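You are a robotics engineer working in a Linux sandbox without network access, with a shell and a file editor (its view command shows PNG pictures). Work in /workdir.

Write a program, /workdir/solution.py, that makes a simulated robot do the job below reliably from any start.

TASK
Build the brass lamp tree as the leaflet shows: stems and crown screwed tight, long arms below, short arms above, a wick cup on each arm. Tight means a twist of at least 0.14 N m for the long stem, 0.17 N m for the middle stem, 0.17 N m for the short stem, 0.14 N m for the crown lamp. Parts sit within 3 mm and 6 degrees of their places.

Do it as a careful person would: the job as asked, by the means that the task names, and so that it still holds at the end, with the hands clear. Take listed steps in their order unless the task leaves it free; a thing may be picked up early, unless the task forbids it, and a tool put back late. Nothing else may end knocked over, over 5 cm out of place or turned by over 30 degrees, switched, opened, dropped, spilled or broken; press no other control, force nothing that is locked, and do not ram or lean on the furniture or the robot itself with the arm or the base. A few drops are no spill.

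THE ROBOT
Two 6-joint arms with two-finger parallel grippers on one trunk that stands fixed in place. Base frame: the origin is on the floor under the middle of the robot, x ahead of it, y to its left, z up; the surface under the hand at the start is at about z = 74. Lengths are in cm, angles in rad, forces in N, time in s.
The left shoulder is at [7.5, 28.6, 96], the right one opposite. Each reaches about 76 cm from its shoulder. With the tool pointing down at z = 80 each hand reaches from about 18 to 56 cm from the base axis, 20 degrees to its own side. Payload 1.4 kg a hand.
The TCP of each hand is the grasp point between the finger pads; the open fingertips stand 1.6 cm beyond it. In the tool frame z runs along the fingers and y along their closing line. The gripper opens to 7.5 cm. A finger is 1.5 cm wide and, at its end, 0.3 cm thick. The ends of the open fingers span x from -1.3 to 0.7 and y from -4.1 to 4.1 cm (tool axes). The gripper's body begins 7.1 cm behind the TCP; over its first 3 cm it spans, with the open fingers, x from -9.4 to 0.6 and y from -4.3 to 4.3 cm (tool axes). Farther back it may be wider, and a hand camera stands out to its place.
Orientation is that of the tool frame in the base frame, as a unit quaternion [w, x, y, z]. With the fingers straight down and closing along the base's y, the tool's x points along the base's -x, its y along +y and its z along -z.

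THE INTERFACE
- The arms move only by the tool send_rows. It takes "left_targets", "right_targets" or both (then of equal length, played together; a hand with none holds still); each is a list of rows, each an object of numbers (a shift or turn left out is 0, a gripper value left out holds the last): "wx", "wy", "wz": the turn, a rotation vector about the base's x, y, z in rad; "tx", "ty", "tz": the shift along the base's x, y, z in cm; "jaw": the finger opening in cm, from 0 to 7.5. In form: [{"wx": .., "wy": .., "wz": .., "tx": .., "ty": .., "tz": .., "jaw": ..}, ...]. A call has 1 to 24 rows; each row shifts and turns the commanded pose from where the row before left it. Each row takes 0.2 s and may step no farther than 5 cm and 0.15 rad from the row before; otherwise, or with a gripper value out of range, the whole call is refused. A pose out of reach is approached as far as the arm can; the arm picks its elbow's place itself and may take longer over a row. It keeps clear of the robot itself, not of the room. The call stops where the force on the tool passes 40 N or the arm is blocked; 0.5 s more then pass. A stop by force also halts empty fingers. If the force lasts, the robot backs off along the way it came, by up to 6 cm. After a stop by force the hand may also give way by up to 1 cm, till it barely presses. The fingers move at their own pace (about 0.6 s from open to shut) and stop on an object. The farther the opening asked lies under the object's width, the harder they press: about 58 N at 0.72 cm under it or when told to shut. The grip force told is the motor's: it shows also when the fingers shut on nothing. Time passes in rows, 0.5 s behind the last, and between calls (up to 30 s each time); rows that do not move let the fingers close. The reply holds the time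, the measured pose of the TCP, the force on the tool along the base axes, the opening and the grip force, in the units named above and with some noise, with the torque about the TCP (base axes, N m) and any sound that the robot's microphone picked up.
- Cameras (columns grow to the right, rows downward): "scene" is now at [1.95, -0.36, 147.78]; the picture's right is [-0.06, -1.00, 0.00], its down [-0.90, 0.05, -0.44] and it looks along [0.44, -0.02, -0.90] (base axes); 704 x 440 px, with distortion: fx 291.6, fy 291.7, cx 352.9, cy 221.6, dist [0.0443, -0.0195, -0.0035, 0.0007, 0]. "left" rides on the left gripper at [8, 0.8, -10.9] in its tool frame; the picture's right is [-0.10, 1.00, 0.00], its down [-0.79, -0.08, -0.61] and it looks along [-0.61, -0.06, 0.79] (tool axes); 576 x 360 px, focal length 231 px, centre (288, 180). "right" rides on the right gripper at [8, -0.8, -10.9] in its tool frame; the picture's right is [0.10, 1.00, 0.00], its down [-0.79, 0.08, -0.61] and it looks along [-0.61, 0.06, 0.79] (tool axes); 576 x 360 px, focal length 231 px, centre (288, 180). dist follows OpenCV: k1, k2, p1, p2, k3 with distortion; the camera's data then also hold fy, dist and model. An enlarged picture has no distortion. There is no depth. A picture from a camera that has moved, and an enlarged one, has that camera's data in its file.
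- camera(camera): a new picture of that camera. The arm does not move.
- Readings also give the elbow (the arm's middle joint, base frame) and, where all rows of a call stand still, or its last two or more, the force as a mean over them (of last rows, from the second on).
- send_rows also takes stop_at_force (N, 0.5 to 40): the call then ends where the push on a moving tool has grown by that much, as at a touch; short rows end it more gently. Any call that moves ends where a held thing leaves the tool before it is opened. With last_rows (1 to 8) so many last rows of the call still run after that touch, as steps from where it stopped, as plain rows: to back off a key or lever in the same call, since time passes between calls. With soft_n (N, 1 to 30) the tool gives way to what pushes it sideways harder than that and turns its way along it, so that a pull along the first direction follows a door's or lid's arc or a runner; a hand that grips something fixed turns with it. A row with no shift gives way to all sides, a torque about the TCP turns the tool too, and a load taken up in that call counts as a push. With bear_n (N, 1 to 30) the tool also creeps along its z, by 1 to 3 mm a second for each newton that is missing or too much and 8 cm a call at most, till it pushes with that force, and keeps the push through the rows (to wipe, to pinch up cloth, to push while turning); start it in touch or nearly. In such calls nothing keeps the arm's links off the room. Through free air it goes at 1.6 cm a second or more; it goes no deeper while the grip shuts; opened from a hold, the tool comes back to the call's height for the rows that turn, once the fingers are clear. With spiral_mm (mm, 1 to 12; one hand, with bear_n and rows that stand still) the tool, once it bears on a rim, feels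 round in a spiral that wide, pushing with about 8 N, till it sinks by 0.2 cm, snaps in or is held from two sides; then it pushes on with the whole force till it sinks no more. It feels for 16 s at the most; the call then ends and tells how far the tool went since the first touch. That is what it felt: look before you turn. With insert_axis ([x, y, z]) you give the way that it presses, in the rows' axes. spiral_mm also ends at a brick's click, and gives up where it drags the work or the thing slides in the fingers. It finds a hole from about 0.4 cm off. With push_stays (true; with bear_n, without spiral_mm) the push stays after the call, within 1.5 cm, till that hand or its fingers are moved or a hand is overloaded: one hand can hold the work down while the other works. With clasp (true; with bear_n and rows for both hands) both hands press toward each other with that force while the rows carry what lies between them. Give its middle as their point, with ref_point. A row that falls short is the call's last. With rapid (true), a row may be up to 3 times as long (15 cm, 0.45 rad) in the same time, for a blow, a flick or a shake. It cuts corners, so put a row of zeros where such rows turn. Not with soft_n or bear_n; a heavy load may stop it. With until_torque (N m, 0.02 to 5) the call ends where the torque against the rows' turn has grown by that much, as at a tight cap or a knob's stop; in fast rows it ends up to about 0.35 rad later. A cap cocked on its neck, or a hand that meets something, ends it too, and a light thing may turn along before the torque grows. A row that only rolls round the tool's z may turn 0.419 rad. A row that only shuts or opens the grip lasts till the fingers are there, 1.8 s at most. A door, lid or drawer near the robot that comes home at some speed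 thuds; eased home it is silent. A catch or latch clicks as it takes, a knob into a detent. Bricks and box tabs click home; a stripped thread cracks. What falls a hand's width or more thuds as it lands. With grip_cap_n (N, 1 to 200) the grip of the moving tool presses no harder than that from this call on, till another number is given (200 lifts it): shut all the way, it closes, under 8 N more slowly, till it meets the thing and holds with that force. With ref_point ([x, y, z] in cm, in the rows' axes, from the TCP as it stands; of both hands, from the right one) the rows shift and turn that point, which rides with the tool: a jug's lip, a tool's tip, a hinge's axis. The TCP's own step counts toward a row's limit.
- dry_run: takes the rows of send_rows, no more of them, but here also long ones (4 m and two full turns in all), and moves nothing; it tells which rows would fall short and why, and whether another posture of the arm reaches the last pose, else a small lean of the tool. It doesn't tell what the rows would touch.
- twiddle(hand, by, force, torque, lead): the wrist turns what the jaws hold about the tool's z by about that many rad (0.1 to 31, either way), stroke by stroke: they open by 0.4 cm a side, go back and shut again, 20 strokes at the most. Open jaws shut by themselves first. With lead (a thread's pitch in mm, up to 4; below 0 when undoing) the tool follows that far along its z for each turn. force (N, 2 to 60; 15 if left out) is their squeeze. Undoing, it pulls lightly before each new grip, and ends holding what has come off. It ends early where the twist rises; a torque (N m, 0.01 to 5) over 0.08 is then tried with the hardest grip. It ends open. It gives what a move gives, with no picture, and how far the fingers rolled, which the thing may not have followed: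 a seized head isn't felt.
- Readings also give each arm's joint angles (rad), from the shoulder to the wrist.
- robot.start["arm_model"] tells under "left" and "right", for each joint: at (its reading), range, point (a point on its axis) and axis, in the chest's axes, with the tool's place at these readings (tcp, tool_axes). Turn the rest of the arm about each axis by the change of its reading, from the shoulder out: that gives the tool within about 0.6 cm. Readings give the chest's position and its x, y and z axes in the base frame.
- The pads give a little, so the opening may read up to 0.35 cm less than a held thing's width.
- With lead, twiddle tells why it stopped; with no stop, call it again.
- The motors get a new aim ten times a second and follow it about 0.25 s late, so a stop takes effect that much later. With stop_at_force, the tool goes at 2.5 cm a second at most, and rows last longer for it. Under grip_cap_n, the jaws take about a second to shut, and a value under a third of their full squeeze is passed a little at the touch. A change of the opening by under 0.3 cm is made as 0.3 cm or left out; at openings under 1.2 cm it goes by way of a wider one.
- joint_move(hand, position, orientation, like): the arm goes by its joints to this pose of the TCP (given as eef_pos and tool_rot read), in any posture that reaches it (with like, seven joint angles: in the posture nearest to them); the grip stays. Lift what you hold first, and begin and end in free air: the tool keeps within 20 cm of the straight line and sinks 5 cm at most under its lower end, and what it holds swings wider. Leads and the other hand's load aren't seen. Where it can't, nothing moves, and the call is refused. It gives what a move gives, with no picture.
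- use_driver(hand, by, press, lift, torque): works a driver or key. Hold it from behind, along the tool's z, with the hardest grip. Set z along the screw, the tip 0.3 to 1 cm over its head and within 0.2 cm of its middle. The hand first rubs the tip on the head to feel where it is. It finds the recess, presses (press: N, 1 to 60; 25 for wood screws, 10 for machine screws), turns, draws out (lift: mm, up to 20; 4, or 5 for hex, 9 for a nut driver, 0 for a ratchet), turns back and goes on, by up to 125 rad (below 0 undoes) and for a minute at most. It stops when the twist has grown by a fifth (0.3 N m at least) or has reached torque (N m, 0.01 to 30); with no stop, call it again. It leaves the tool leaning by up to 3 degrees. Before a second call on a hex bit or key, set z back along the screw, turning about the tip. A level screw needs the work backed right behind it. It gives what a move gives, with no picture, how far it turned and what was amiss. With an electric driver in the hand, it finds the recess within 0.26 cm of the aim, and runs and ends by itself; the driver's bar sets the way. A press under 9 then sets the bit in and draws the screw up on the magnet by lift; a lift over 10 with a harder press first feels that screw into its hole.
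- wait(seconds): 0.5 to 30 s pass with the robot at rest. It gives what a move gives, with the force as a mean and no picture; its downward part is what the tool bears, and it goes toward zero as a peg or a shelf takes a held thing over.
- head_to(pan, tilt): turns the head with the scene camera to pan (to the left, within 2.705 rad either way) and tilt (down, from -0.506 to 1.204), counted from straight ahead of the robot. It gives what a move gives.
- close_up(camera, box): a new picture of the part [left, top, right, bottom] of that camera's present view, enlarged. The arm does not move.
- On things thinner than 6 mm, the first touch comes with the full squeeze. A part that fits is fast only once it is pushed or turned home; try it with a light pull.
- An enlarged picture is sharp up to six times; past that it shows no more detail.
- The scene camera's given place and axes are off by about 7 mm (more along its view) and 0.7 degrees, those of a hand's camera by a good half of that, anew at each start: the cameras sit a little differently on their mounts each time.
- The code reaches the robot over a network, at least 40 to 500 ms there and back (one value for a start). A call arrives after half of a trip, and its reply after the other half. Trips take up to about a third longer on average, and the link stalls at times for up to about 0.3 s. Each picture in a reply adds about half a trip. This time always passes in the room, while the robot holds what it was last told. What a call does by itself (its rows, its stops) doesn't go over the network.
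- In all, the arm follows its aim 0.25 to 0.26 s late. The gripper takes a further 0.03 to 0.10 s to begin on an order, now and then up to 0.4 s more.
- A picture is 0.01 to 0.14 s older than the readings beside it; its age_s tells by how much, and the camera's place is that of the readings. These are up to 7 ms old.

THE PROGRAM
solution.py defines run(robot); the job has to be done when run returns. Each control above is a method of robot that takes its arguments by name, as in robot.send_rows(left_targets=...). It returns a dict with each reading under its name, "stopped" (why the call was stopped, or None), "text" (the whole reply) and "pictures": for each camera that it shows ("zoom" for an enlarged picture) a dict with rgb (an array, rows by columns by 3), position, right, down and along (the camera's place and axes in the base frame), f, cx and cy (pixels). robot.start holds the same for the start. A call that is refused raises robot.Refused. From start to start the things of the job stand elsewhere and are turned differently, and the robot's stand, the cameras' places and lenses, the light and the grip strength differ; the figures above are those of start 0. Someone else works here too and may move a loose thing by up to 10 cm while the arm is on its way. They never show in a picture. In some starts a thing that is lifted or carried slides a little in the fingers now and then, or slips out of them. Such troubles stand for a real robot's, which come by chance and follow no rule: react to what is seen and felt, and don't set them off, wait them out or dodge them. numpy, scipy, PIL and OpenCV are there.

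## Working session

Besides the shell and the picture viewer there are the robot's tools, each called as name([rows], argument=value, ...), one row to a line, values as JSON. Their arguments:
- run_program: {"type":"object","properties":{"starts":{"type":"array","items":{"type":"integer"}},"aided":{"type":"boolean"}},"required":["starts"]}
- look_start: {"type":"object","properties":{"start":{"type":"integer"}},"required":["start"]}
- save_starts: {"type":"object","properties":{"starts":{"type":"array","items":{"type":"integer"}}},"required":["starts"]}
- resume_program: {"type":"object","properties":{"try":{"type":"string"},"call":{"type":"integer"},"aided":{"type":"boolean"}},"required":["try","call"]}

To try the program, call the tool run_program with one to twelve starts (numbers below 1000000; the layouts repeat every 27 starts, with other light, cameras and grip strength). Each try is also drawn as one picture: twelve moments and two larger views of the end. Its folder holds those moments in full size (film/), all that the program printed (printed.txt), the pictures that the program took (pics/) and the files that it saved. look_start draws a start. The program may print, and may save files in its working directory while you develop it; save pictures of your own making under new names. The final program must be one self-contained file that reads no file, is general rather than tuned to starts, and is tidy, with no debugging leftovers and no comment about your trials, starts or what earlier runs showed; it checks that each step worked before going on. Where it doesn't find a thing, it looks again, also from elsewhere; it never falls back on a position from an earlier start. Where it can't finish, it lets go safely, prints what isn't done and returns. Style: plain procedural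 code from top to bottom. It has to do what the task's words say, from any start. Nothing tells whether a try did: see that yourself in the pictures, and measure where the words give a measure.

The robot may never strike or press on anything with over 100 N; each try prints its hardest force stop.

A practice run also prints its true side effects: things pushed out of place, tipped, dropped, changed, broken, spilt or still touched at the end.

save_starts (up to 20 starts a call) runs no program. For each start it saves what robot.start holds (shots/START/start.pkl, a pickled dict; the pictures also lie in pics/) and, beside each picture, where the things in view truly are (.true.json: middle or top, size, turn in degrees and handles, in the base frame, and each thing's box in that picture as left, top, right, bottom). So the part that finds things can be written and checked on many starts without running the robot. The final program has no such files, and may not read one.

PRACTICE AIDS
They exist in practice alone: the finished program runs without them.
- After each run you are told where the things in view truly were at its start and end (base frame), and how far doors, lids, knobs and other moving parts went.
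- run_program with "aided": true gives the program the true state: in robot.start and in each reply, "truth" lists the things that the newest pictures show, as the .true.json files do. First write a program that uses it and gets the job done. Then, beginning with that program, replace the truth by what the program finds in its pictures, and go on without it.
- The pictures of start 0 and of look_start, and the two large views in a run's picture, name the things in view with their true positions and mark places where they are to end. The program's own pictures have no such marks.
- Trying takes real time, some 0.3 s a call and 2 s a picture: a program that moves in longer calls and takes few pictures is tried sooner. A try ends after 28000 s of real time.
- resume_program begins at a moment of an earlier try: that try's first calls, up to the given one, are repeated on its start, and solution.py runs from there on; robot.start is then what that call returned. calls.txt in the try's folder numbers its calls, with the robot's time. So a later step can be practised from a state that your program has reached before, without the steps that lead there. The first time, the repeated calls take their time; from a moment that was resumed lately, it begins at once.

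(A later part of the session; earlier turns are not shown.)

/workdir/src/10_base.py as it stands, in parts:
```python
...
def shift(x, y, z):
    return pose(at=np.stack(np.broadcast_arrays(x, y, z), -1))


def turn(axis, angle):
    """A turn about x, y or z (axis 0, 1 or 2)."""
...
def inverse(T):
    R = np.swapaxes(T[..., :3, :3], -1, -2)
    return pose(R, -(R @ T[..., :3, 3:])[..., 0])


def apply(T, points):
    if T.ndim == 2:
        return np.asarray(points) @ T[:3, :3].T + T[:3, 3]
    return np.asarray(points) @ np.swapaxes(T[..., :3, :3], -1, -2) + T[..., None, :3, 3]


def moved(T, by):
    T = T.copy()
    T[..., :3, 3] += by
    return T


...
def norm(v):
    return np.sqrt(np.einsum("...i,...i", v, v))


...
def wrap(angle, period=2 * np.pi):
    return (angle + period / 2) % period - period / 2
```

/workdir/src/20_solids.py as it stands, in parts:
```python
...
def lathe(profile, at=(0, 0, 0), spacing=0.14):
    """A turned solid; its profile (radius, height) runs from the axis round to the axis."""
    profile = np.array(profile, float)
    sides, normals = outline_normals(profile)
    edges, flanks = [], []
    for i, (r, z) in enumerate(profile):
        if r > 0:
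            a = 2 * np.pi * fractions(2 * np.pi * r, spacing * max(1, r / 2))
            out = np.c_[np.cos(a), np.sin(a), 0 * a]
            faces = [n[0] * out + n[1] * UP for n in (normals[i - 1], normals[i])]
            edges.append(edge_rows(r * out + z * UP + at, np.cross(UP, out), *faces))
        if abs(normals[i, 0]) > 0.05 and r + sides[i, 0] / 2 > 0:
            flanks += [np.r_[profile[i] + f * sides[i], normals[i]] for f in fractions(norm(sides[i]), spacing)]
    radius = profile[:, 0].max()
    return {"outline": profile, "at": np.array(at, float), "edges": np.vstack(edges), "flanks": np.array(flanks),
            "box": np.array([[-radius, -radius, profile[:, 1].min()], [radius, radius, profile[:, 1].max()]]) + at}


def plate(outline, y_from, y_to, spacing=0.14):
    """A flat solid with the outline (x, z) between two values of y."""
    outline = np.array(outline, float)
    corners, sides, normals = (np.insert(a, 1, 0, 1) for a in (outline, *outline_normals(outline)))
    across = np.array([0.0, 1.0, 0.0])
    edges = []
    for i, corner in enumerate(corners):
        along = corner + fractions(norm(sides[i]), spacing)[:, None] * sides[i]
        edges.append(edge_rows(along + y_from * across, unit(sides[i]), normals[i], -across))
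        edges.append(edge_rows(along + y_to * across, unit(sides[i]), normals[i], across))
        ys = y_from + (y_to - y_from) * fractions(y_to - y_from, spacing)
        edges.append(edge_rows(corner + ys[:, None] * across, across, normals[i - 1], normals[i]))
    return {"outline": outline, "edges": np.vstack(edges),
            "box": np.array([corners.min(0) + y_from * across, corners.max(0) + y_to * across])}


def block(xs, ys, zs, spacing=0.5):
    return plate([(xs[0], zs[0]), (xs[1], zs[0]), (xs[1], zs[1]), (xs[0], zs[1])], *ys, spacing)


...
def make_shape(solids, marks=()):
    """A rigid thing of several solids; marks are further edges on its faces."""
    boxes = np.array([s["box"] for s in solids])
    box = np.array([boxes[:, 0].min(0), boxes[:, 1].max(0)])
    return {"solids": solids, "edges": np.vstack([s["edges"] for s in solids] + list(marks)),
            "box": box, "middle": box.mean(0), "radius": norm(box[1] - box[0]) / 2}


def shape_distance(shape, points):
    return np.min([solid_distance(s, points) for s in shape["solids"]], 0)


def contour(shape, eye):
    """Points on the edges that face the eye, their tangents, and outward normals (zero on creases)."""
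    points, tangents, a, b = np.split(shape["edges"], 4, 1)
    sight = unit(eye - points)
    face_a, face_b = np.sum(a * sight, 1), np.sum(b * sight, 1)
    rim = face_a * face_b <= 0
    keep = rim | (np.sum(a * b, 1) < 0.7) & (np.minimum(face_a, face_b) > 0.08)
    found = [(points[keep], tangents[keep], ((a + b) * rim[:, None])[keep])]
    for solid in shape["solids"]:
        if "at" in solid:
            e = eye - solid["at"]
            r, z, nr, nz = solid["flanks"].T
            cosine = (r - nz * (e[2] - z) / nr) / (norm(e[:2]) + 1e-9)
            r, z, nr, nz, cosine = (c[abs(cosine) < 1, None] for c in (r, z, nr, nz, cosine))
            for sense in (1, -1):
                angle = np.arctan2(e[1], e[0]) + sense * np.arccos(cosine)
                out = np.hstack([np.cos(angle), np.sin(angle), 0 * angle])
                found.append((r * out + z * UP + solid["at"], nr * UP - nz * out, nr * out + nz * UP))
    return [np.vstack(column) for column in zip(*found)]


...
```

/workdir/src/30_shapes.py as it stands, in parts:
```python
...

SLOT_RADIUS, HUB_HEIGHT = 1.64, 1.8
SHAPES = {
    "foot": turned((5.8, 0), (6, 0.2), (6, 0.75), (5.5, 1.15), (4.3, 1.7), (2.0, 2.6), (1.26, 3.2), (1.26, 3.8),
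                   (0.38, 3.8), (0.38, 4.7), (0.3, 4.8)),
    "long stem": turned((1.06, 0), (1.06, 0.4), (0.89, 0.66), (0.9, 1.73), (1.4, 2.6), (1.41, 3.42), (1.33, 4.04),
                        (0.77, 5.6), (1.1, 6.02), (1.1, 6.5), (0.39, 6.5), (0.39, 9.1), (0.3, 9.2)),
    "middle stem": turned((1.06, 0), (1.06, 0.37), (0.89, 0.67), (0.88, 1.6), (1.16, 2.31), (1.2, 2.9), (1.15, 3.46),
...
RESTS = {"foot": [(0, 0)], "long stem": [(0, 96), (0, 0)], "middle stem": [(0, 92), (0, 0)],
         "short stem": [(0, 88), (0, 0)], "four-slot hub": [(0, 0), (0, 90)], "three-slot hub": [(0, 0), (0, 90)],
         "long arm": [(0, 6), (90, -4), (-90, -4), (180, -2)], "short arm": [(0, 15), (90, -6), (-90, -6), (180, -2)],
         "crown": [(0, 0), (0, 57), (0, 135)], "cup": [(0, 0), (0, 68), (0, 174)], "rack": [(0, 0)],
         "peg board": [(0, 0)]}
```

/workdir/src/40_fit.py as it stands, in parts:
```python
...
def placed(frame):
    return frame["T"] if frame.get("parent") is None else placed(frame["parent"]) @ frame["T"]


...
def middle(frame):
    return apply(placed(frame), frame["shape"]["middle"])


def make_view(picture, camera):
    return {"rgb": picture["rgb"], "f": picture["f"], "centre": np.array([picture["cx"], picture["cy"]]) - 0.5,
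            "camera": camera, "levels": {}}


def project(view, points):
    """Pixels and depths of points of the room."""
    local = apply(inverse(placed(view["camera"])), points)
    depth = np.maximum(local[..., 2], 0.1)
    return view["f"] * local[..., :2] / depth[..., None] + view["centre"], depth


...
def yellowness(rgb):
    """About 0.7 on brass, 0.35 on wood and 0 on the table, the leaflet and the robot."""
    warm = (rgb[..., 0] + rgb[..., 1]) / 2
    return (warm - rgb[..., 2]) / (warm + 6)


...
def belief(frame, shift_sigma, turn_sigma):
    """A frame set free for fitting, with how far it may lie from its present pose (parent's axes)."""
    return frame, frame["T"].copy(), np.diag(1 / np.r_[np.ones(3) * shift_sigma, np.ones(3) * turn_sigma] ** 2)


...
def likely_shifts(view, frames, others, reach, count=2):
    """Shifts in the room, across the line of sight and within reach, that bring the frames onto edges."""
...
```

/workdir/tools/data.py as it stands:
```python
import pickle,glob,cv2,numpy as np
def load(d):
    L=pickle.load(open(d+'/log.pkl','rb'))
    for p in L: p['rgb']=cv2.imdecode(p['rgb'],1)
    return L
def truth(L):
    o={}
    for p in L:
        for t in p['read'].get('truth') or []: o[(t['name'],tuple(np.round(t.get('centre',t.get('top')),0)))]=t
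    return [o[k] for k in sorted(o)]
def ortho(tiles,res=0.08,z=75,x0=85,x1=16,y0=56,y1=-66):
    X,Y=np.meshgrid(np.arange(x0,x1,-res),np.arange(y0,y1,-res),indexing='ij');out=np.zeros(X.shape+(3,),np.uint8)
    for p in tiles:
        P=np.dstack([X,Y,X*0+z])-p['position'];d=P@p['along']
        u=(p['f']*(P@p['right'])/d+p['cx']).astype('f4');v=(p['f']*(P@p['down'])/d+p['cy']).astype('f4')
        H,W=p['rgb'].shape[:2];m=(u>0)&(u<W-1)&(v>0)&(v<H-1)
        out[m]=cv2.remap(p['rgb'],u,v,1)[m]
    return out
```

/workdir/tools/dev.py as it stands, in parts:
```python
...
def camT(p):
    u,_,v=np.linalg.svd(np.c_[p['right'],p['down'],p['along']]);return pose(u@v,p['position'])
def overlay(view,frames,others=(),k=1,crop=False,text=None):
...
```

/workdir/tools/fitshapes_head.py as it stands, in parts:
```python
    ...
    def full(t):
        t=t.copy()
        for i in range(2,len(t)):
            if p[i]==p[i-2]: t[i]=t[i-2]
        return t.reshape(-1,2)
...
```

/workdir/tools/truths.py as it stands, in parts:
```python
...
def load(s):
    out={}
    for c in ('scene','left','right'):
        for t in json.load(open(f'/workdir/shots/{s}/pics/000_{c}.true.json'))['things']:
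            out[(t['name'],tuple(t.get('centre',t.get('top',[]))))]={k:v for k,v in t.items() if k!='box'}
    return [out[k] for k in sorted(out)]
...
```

View /workdir/pics/m.png

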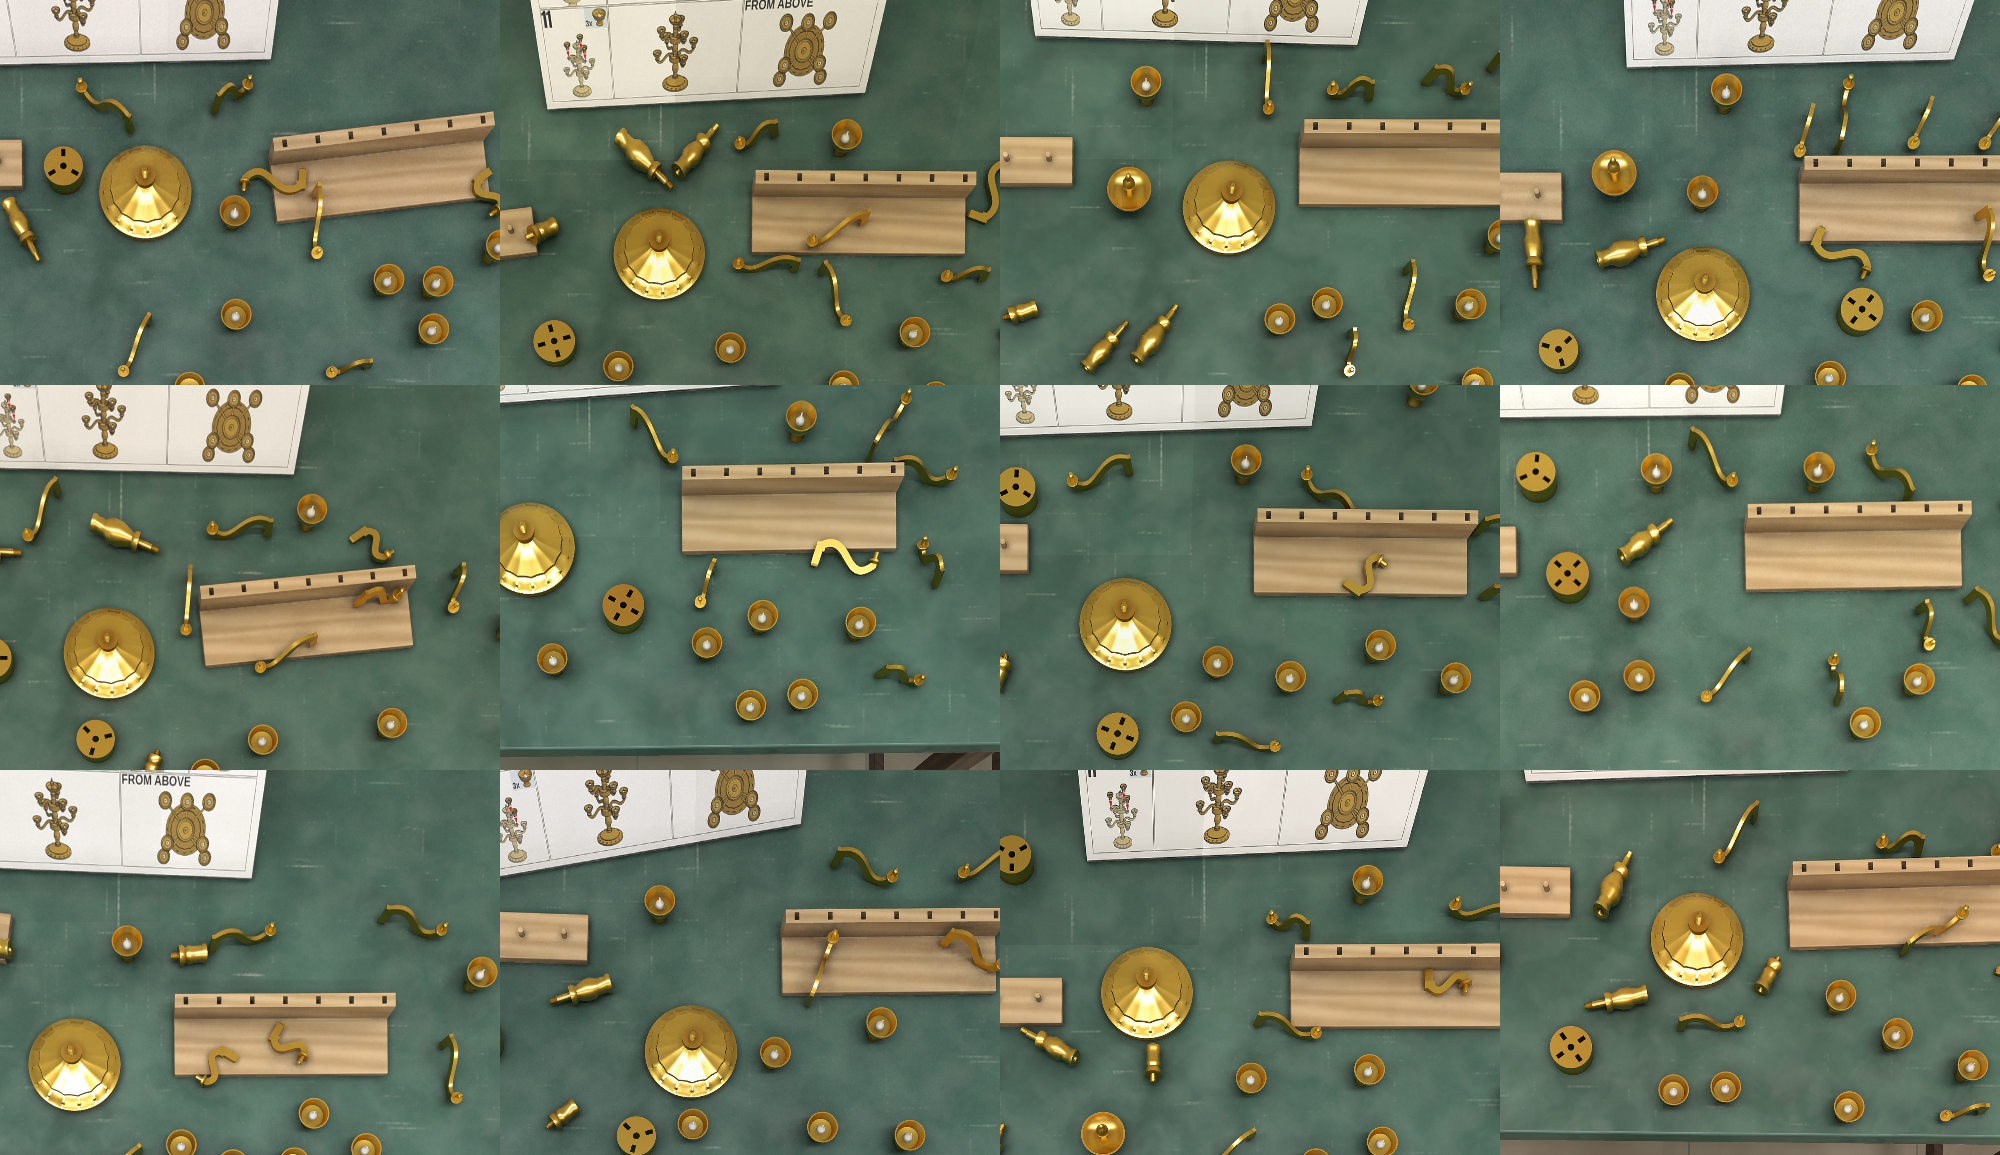

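```bash
cd /workdir && python - <<'E'
s=open('src/20_solids.py').read()
s=s.replace("""    radius = profile[:, 0].max()
    return {"outline": profile, "at": np.array(at, float), "edges": np.vstack(edges), "flanks": np.array(flanks),
""","""    radius = profile[:, 0].max()
    rings = apply(turn(2, np.arange(20) * np.pi / 10), np.insert(profile, 1, 0, 1)).swapaxes(0, 1) + at
    return {"outline": profile, "at": np.array(at, float), "edges": np.vstack(edges), "flanks": np.array(flanks),
            "slices": np.hstack([rings[:-1], rings[1:]])[sides[:-1, 1] > 0],
""")
s=s.replace("""    return {"outline": outline, "edges": np.vstack(edges),
""","""    ys = np.linspace(y_from, y_to, int((y_to - y_from) / 0.2) + 2)
    return {"outline": outline, "edges": np.vstack(edges), "slices": corners + ys[:, None, None] * across,
""")
s=s.replace('''def contour(shape, eye):''','''def skin(shape):
    """Points spread over a shape's edges, a quarter of a centimetre apart."""
    if "skin" not in shape:
        points = shape["edges"][:, :3]
        shape["skin"] = points[np.unique(np.round(points / 0.25), axis=0, return_index=True)[1]]
    return shape["skin"]


def contour(shape, eye):''')
open('src/20_solids.py','w').write(s)
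E
cat > src/50_find.py <<'E'
# ---------------------------------------------------------------- finding things in a picture of the table

def stitched(pictures):
    """One picture from enlarged ones that were all taken from the same place."""
    f = pictures[0]["f"]
    spans = [(np.array([[0, 0], p["rgb"].shape[1::-1]]) - [p["cx"], p["cy"]]) * f / p["f"] for p in pictures]
    corner = np.floor(np.min(spans, (0, 1)))
    rgb = np.zeros((*np.ceil(np.max(spans, (0, 1)) - corner).astype(int)[::-1], 3), np.uint8)
    for p, span in zip(pictures, spans):
        (left, top), (right, bottom) = (span - corner + [[2], [-1]]).astype(int)
        grid = np.dstack(np.meshgrid(np.arange(left, right), np.arange(top, bottom))) + corner + 0.5
        where = grid * p["f"] / f + [p["cx"] - 0.5, p["cy"] - 0.5]
        rgb[top:bottom, left:right] = cv2.remap(p["rgb"], where.astype(np.float32), None, cv2.INTER_CUBIC)
    return {"rgb": rgb, "f": f, "cx": -corner[0], "cy": -corner[1]}


def on_level(view, pixels, height):
    """Where the lines of sight through pixels meet a level plane."""
    camera = placed(view["camera"])
    rays = np.insert((np.asarray(pixels, float) - view["centre"]) / view["f"], 2, 1, -1) @ camera[:3, :3].T
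    return camera[:3, 3] + rays * (height - camera[2, 3]) / np.minimum(rays[..., 2:], -0.02)


def shrunk(view, factor):
    rgb = cv2.resize(view["rgb"], None, fx=1 / factor, fy=1 / factor, interpolation=cv2.INTER_AREA)
    return dict(view, rgb=rgb, f=view["f"] / factor, centre=(view["centre"] + 0.5) / factor - 0.5, levels={})


def paint(canvas, view, frame, value, corner=(0, 0)):
    """Fills the silhouette of a frame's shape on a canvas that begins at that corner of the view."""
    relative = inverse(placed(view["camera"])) @ placed(frame)
    for solid in frame["shape"]["solids"]:
        local = apply(relative, solid["slices"])
        pixels = view["f"] * local[..., :2] / np.maximum(local[..., 2:], 0.5) + view["centre"] - corner
        for outline in np.round(pixels * 8).astype(np.int32):
            cv2.fillPoly(canvas, [cv2.convexHull(outline) if "at" in solid else outline], value, shift=3)
    return canvas


def materials(rgb):
    """Masks of what looks like brass, wood, the green table and paper."""
    rgb = rgb.astype(np.float32)
    red, green, blue = rgb[..., 0], rgb[..., 1], rgb[..., 2]
    yellow = yellowness(rgb)
    brass = (yellow + np.maximum(green - 185, 0) / 150 + 0.2 * (green > 0.95 * red) > 0.54) & (yellow > 0.2)
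    wood = ~brass & (yellow > 0.17) & (red > 1.1 * green) & (green > 55)
    cloth = ~brass & (green > 1.1 * red) & (green > blue)
    paper = (blue > 150) & (abs(yellow) < 0.17)
    return [mask.astype(np.uint8) for mask in (brass, wood, cloth, paper)]


def blobs(mask, least):
    """The pixels (column, row) of each patch of at least so many, the largest first."""
    _, labels, stats, _ = cv2.connectedComponentsWithStats(mask)
    order = [k for k in np.argsort(-stats[:, 4]) if k and stats[k, 4] >= least]
    return [np.argwhere(labels[y:y + h, x:x + w].T == k) + [x, y] for k in order for x, y, w, h in [stats[k, :4]]]


def opened(mask, size):
    return cv2.morphologyEx(mask, cv2.MORPH_OPEN, np.ones((size, size), np.uint8))


def make_thing(kind, T):
    return {"kind": kind, "shape": SHAPES[kind], "T": T, "parent": None}


def floor_under(points, boards):
    """The height of the table or of a board under each point."""
    floor = np.full(points.shape[:-1], TABLE)
    for board in boards:
        x, y, _ = np.moveaxis(apply(inverse(board["T"]), points), -1, 0)
        half_x, half_y, top = board["shape"]["box"][1]
        height = np.where((x > half_x - RAIL + 0.1) & (board["kind"] == "rack"), top, BOARD_BASE[board["kind"]])
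        floor = np.where((abs(x) < half_x - 0.1) & (abs(y) < half_y - 0.1), TABLE + height, floor)
    return floor


def settle(view, thing, boards):
    """Slides a thing along the line of sight until it rests on the table or a board."""
    sight = placed(view["camera"])[:3, 3] - middle(thing)
    points = apply(thing["T"], skin(thing["shape"]))
    lifts = (TABLE - points[:, 2].min() + np.arange(0, 3.3, 0.05))[:, None] * sight / sight[2]
    tried = points + lifts[:, None]
    clear = np.mean(tried[..., 2] < floor_under(tried, boards) - 0.06, 1) < 0.01
    thing["T"] = moved(thing["T"], lifts[np.argmax(clear)])


def near_board(point, boards, reach):
    return any(shape_distance(b["shape"], apply(inverse(b["T"]), point)) < reach for b in boards)


def find_boards(view, small, wood):
    boards = []
    for pixels in blobs(opened(wood, 5), 1500)[:4]:
        (x, y), size, angle = cv2.minAreaRect(on_level(small, pixels[::3], TABLE + 1.2)[:, :2].astype(np.float32))
        kind = "rack" if max(size) > 22 else "peg board"
        if 11 < max(size) < 36 and min(size) > 3.5 and all(b["kind"] != kind for b in boards):
            yaw = wrap(np.radians(angle) + (np.pi / 2 if size[0] > size[1] else 0), np.pi)
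            tries = []
            for extra in (-0.04, 0, 0.04, np.pi):
                board = make_thing(kind, shift(x, y, TABLE) @ turn(2, yaw + extra))
                board["T"] = moved(board["T"], likely_shifts(view, [board], [], 3.0)[0])
                settle(view, board, [])
                shares, _, _ = fit([(view, board)], [belief(board, [1, 1, 0.001], [1e-4, 1e-4, 0.1])],
                                   spreads=(0.3, 0.2, 0.1, 0.06))
                tries.append((shares[0], board))
            share, board = max(tries, key=lambda t: t[0])
            boards += [board] * bool(share > 0.3)
    return boards


def attitudes(kind, leaning):
    """Rotations in which to look for a kind: lying on the table, or propped up anyhow."""
    rests = RESTS[kind]
    if leaning and "arm" in kind:
        rests = [(roll, pitch) for roll in (0, 30, -30, 60, -60, 90, -90, 120, -120) for pitch in (-18, 2, 22)]
    elif leaning:
        rests = [(0, pitch) for pitch in ((55, 70, 82, 95, 108, 122) if "stem" in kind else (12, 28, 50, 85))]
    found = []
    for roll, pitch in np.radians(rests):
        yaws = [0] if pitch == 0 and "arm" not in kind else np.arange(24) * np.pi / 12
        found += [turn(2, yaw) @ turn(1, pitch) @ turn(0, roll) for yaw in yaws]
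    return found


def silhouette_guesses(small, evidence, pixels, kinds, leaning, count):
    """The things whose silhouettes best cover the patch of those pixels."""
    centre = on_level(small, pixels.mean(0), TABLE + 1.2)
    scale = small["f"] / project(small, centre)[1]
    low, high = pixels.min(0), pixels.max(0)
    guesses = []
    for kind in kinds:
        shape = SHAPES[kind]
        half = int(shape["radius"] * scale * 1.2) + 2
        corner = np.round(pixels.mean(0)).astype(int) - half
        for R in attitudes(kind, leaning):
            thing = make_thing(kind, moved(R, centre - apply(R, shape["middle"])))
            stamp = paint(np.zeros((2 * half, 2 * half), np.uint8), small, thing, 1, corner)
            x, y, w, h = cv2.boundingRect(stamp)
            if cv2.countNonZero(stamp) > 4 * len(pixels):
                continue
            start = np.minimum(low, high - [w, h]) - 4
            size = np.maximum(high, low + [w, h]) + 5 - start
            window = cv2.getRectSubPix(evidence, size.tolist(), (start + (size - 1) / 2).tolist())
            scores = cv2.matchTemplate(window, stamp[y:y + h, x:x + w].astype(np.float32), cv2.TM_CCORR)
            _, score, _, best = cv2.minMaxLoc(scores)
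            slide = placed(small["camera"])[:3, :2] @ (start + best - corner - [x, y]) / scale
            guesses.append((score, dict(thing, T=moved(thing["T"], slide))))
    guesses.sort(key=lambda g: -g[0])
    return [thing for score, thing in guesses[:count] if score > 0.75 * guesses[0][0]]


def overlap(small, evidence, thing, pixels):
    """1 where a thing's silhouette is just the patch of those pixels, less where either stands out."""
    corner = np.round(project(small, middle(thing))[0]).astype(int) - 110
    stamp = paint(np.zeros((221, 221), np.uint8), small, thing, 1, corner)
    window = cv2.getRectSubPix(evidence, (221, 221), (corner + 110.0).tolist())
    local = np.clip(pixels - corner, 0, 220)
    covered = cv2.dilate(stamp, None)[local[:, 1], local[:, 0]].sum()
    bare = -np.minimum(window, 0)[cv2.erode(stamp, None) > 0].sum()
    return covered / len(pixels), bare / max(stamp.sum(), 1)


def identify(view, small, evidence, pixels, kinds, boards, others):
    """The thing that a patch of brass shows, or None."""
    best = (0.45, None)
    by_board = near_board(on_level(small, pixels.mean(0), TABLE + 1.2), boards, 5)
    for leaning in (False, True)[:1 + by_board]:
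        for thing in silhouette_guesses(small, evidence, pixels, kinds, leaning, 6):
            settle(view, thing, boards)
            tilt = 0.25 if leaning else 0.02 if "arm" in thing["kind"] or thing["T"][2, 2] < 0.9 else 0.002
            start = thing["T"]
            for yaw in np.arange(0, 2.1, 0.27) if "hub" in thing["kind"] else [0]:
                thing = dict(thing, T=start @ turn(2, yaw))
                for spreads in ((0.25, 0.15, 0.1), (0.07, 0.04)):
                    shares, _, _ = fit([(view, thing)], [belief(thing, [1, 1, tilt * 4], [tilt, tilt, 0.3])],
                                       others, spreads)
                    settle(view, thing, boards)
                covered, bare = overlap(small, evidence, thing, pixels)
                thing["quality"] = 0.6 * shares[0] + 0.4 * covered - 2 * bare - 0.02 * leaning
                best = max(best, (thing["quality"], thing), key=lambda b: b[0])
        if best[0] > 0.84:
            break
    return best[1]


def find_parts(view, small, brass, region, kinds, boards, known):
    """Things of those kinds in a region of the small view, apart from the known frames."""
    rgb = small["rgb"]
    unsure = (rgb.max(2) < 42) | (rgb.min(2) > 130) & (np.ptp(rgb, axis=2) < 40) | (rgb[..., 1] > 235)
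    evidence = np.where(brass, 1, np.where(unsure, 0, -1)).astype(np.float32)
    for board in boards:
        if board["kind"] == "rack":
            rail = dict(board, shape=RAIL_SHAPE)
            evidence[(paint(np.zeros_like(brass), small, rail, 1) > 0) & (evidence < 0)] = -0.15
    found, covers, given_up = [], list(known), np.zeros_like(brass)
    for _ in range(45):
        if covers:
            taken = np.zeros_like(brass)
            for frame in covers:
                paint(taken, small, frame, 1)
            evidence[cv2.dilate(taken, None, iterations=2) > 0] = 0
        patches = blobs(((evidence > 0) & (region > 0) & (given_up == 0)).astype(np.uint8), 45)
        if not patches:
            break
        thing = identify(view, small, evidence, patches[0], kinds, boards, boards + known + found)
        covers = [thing] if thing else []
        found += covers
        if not thing:
            given_up[patches[0][:, 1], patches[0][:, 0]] = 1
    return found


def find_table(small, cloth, paper):
    """The table's outline in the room, the ends of the leaflet's lower edge, and the free top's mask."""
    outline = cv2.convexHull(blobs(opened(cloth, 7), 1)[0].astype(np.int32))
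    region = cv2.erode(cv2.fillPoly(np.zeros_like(cloth), [outline], 1), None, iterations=3)
    leaflet = None
    for pixels in blobs(opened(paper, 3) & region, 1500)[:1]:
        sheet = cv2.convexHull(pixels.astype(np.int32))
        cv2.fillPoly(region, [sheet], 0)
        corners = on_level(small, cv2.approxPolyDP(sheet, 4, True)[:, 0], TABLE)
        sides = np.stack([corners, np.roll(corners, -1, 0)], 1)
        leaflet = min(sides, key=lambda s: s[:, 0].mean() - 2 * min(abs(s[0, 1] - s[1, 1]), 20))
    return on_level(small, outline[:, 0], TABLE)[:, :2].astype(np.float32), leaflet, region


E
python - <<'E'
s=open('/workdir/src/30_shapes.py').read()
s=s.replace('''SLOT_RADIUS, HUB_HEIGHT = 1.64, 1.8
''','''SLOT_RADIUS, HUB_HEIGHT = 1.64, 1.8
RAIL, BOARD_BASE = 1.6, {"rack": 0.6, "peg board": 0.8}
RAIL_SHAPE = make_shape([block((4.5 - RAIL, 4.5), (-14, 14), (0, 3.2))])
''')
open('/workdir/src/30_shapes.py','w').write(s)
E
cat > tools/det.py <<'E'
exec(open('/workdir/tools/dev.py').read())
NAMES={'lamp foot':'foot','long lamp arm':'long arm','short lamp arm':'short arm','wick cup':'cup','crown lamp':'crown','slotted board':'rack'}
KINDS=[k for k in SHAPES if k not in('rack','peg board')]
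def detect(d):
    L=load(d);t=[p for p in L if p['tag']=='tile'];t0=time.process_time()
    view=make_view(stitched(t),{'T':camT(t[0])});small=shrunk(view,view['f']/640)
    brass,wood,cloth,paper=materials(small['rgb'])
    outline,leaflet,region=find_table(small,cloth,paper)
    boards=find_boards(view,small,wood&region)
    parts=find_parts(view,small,brass,region,KINDS,boards,[])
    return L,view,boards,parts,leaflet,time.process_time()-t0
def compare(L,things):
    tr=[t for t in truth(L) if NAMES.get(t['name'],t['name']) in SHAPES];used=set();A=[];B=[];msg=[];pairs=[]
    for t in tr:
        k=NAMES.get(t['name'],t['name']);c=[(norm(middle(f)-t['centre']),i) for i,f in enumerate(things) if f['kind']==k]
        if not c or min(c)[0]>4.5: msg.append('MISS %s %s t%s'%(k,t['centre'],t['tilt']));continue
        i=min(c)[1];used.add(i);A.append(middle(things[i]));B.append(t['centre']);pairs.append((things[i],t))
    A=np.array(A);B=np.array(B);X=np.c_[A[:,:2],A[:,:2]**2,A[:,0]*A[:,1],np.ones(len(A))];w=np.ones(len(A))
    for _ in range(5): e=B-A-X@np.linalg.lstsq(X*w[:,None],(B-A)*w[:,None],rcond=None)[0];w=1/(1+(norm(e)/.15)**2)
    for (f,t),x in zip(pairs,e):
        tilt=np.degrees(np.arccos(f['T'][2,2].clip(-1,1)))
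        if norm(x)>.4 or abs(tilt-t['tilt'])>6 or f.get('quality',1)<.7: msg.append('%s %s err %s tilt %.0f/%d q%.2f'%(f['kind'],t['centre'],x.round(1),tilt,t['tilt'],f.get('quality',1)))
    for i,f in enumerate(things):
        if i not in used: msg.append('EXTRA %s %s q%.2f'%(f['kind'],middle(f).round(0),f.get('quality',1)))
    return msg,pairs
if __name__=='__main__' and sys.argv[0].endswith('det.py'):
    for d in sys.argv[1:]:
        L,view,boards,parts,leaflet,dt=detect(d)
        print(d,len(boards),len(parts),'%.1fs'%dt,'medq %.2f'%np.median([p['quality'] for p in parts]),None if leaflet is None else leaflet[:,:2].ravel().round(0))
        for m in compare(L,boards+parts)[0]: print('   ',m)
    cv2.imwrite('/workdir/pics/m.png',overlay(view,boards+parts,boards+parts,crop=20))
E
timeout 500 python tools/det.py runs/007_start12
```

```text
runs/007_start12 2 21 10.5s medq 0.71 [ 81. -17.  79.  25.]
    MISS long arm [73.5, -29.9, 75.4] t6
    foot [58.7, 17.1, 76.4] err [-0. -0. -0.] tilt 0/0 q0.54
    middle stem [73.3, 35.3, 75.2] err [0. 0. 0.] tilt 95/93 q0.60
    short arm [53.1, -6.2, 75.2] err [-0. -0.  0.] tilt 15/15 q0.65
    cup [43.1, 13.8, 75.4] err [-0.7  0.2 -0.1] tilt 63/0 q0.49
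    cup [44.9, -6.0, 75.4] err [ 0.  0. -0.] tilt 0/0 q0.70
    cup [47.3, -25.6, 75.4] err [ 0.  0. -0.] tilt 0/0 q0.69
    cup [48.3, -13.2, 75.4] err [ 0. -0. -0.] tilt 0/0 q0.55
    cup [73.6, -18.2, 75.4] err [-0.1  0.   0. ] tilt 0/0 q0.68
    EXTRA short arm [ 71. -28.  75.] q0.69
```

```bash
cd /workdir && cat > /tmp/a.py <<'E'
exec(open('/workdir/tools/det.py').read())
L,view,boards,parts,leaflet,dt=detect('runs/007_start12')
small=shrunk(view,view['f']/640);brass,wood,cloth,paper=materials(small['rgb'])
ims=[];
for p in sorted(parts,key=lambda p:p['quality'])[:12]:
    c=project(view,middle(p))[0];v=dict(view,rgb=cv2.getRectSubPix(view['rgb'],(131,131),c.round().tolist()),centre=view['centre']-c.round()+65)
    ims.append(overlay(v,[p],boards+parts,k=2,text='%s %.2f'%(p['kind'],p['quality'])))
    m=cv2.getRectSubPix(brass*255,(60,60),project(small,middle(p))[0].tolist());ims[-1][-60:,-60:]=m[...,None]
g=grid(ims,6);b=overlay(view,boards,boards+parts,crop=20)
grid([g,b[:,:g.shape[1]]],1);cv2.imwrite('pics/m.png',np.vstack([g,cv2.copyMakeBorder(b,0,0,0,max(0,g.shape[1]-b.shape[1]),0)[:,:g.shape[1]]]))
E
timeout 500 python /tmp/a.py
```

```text
(no output)
```

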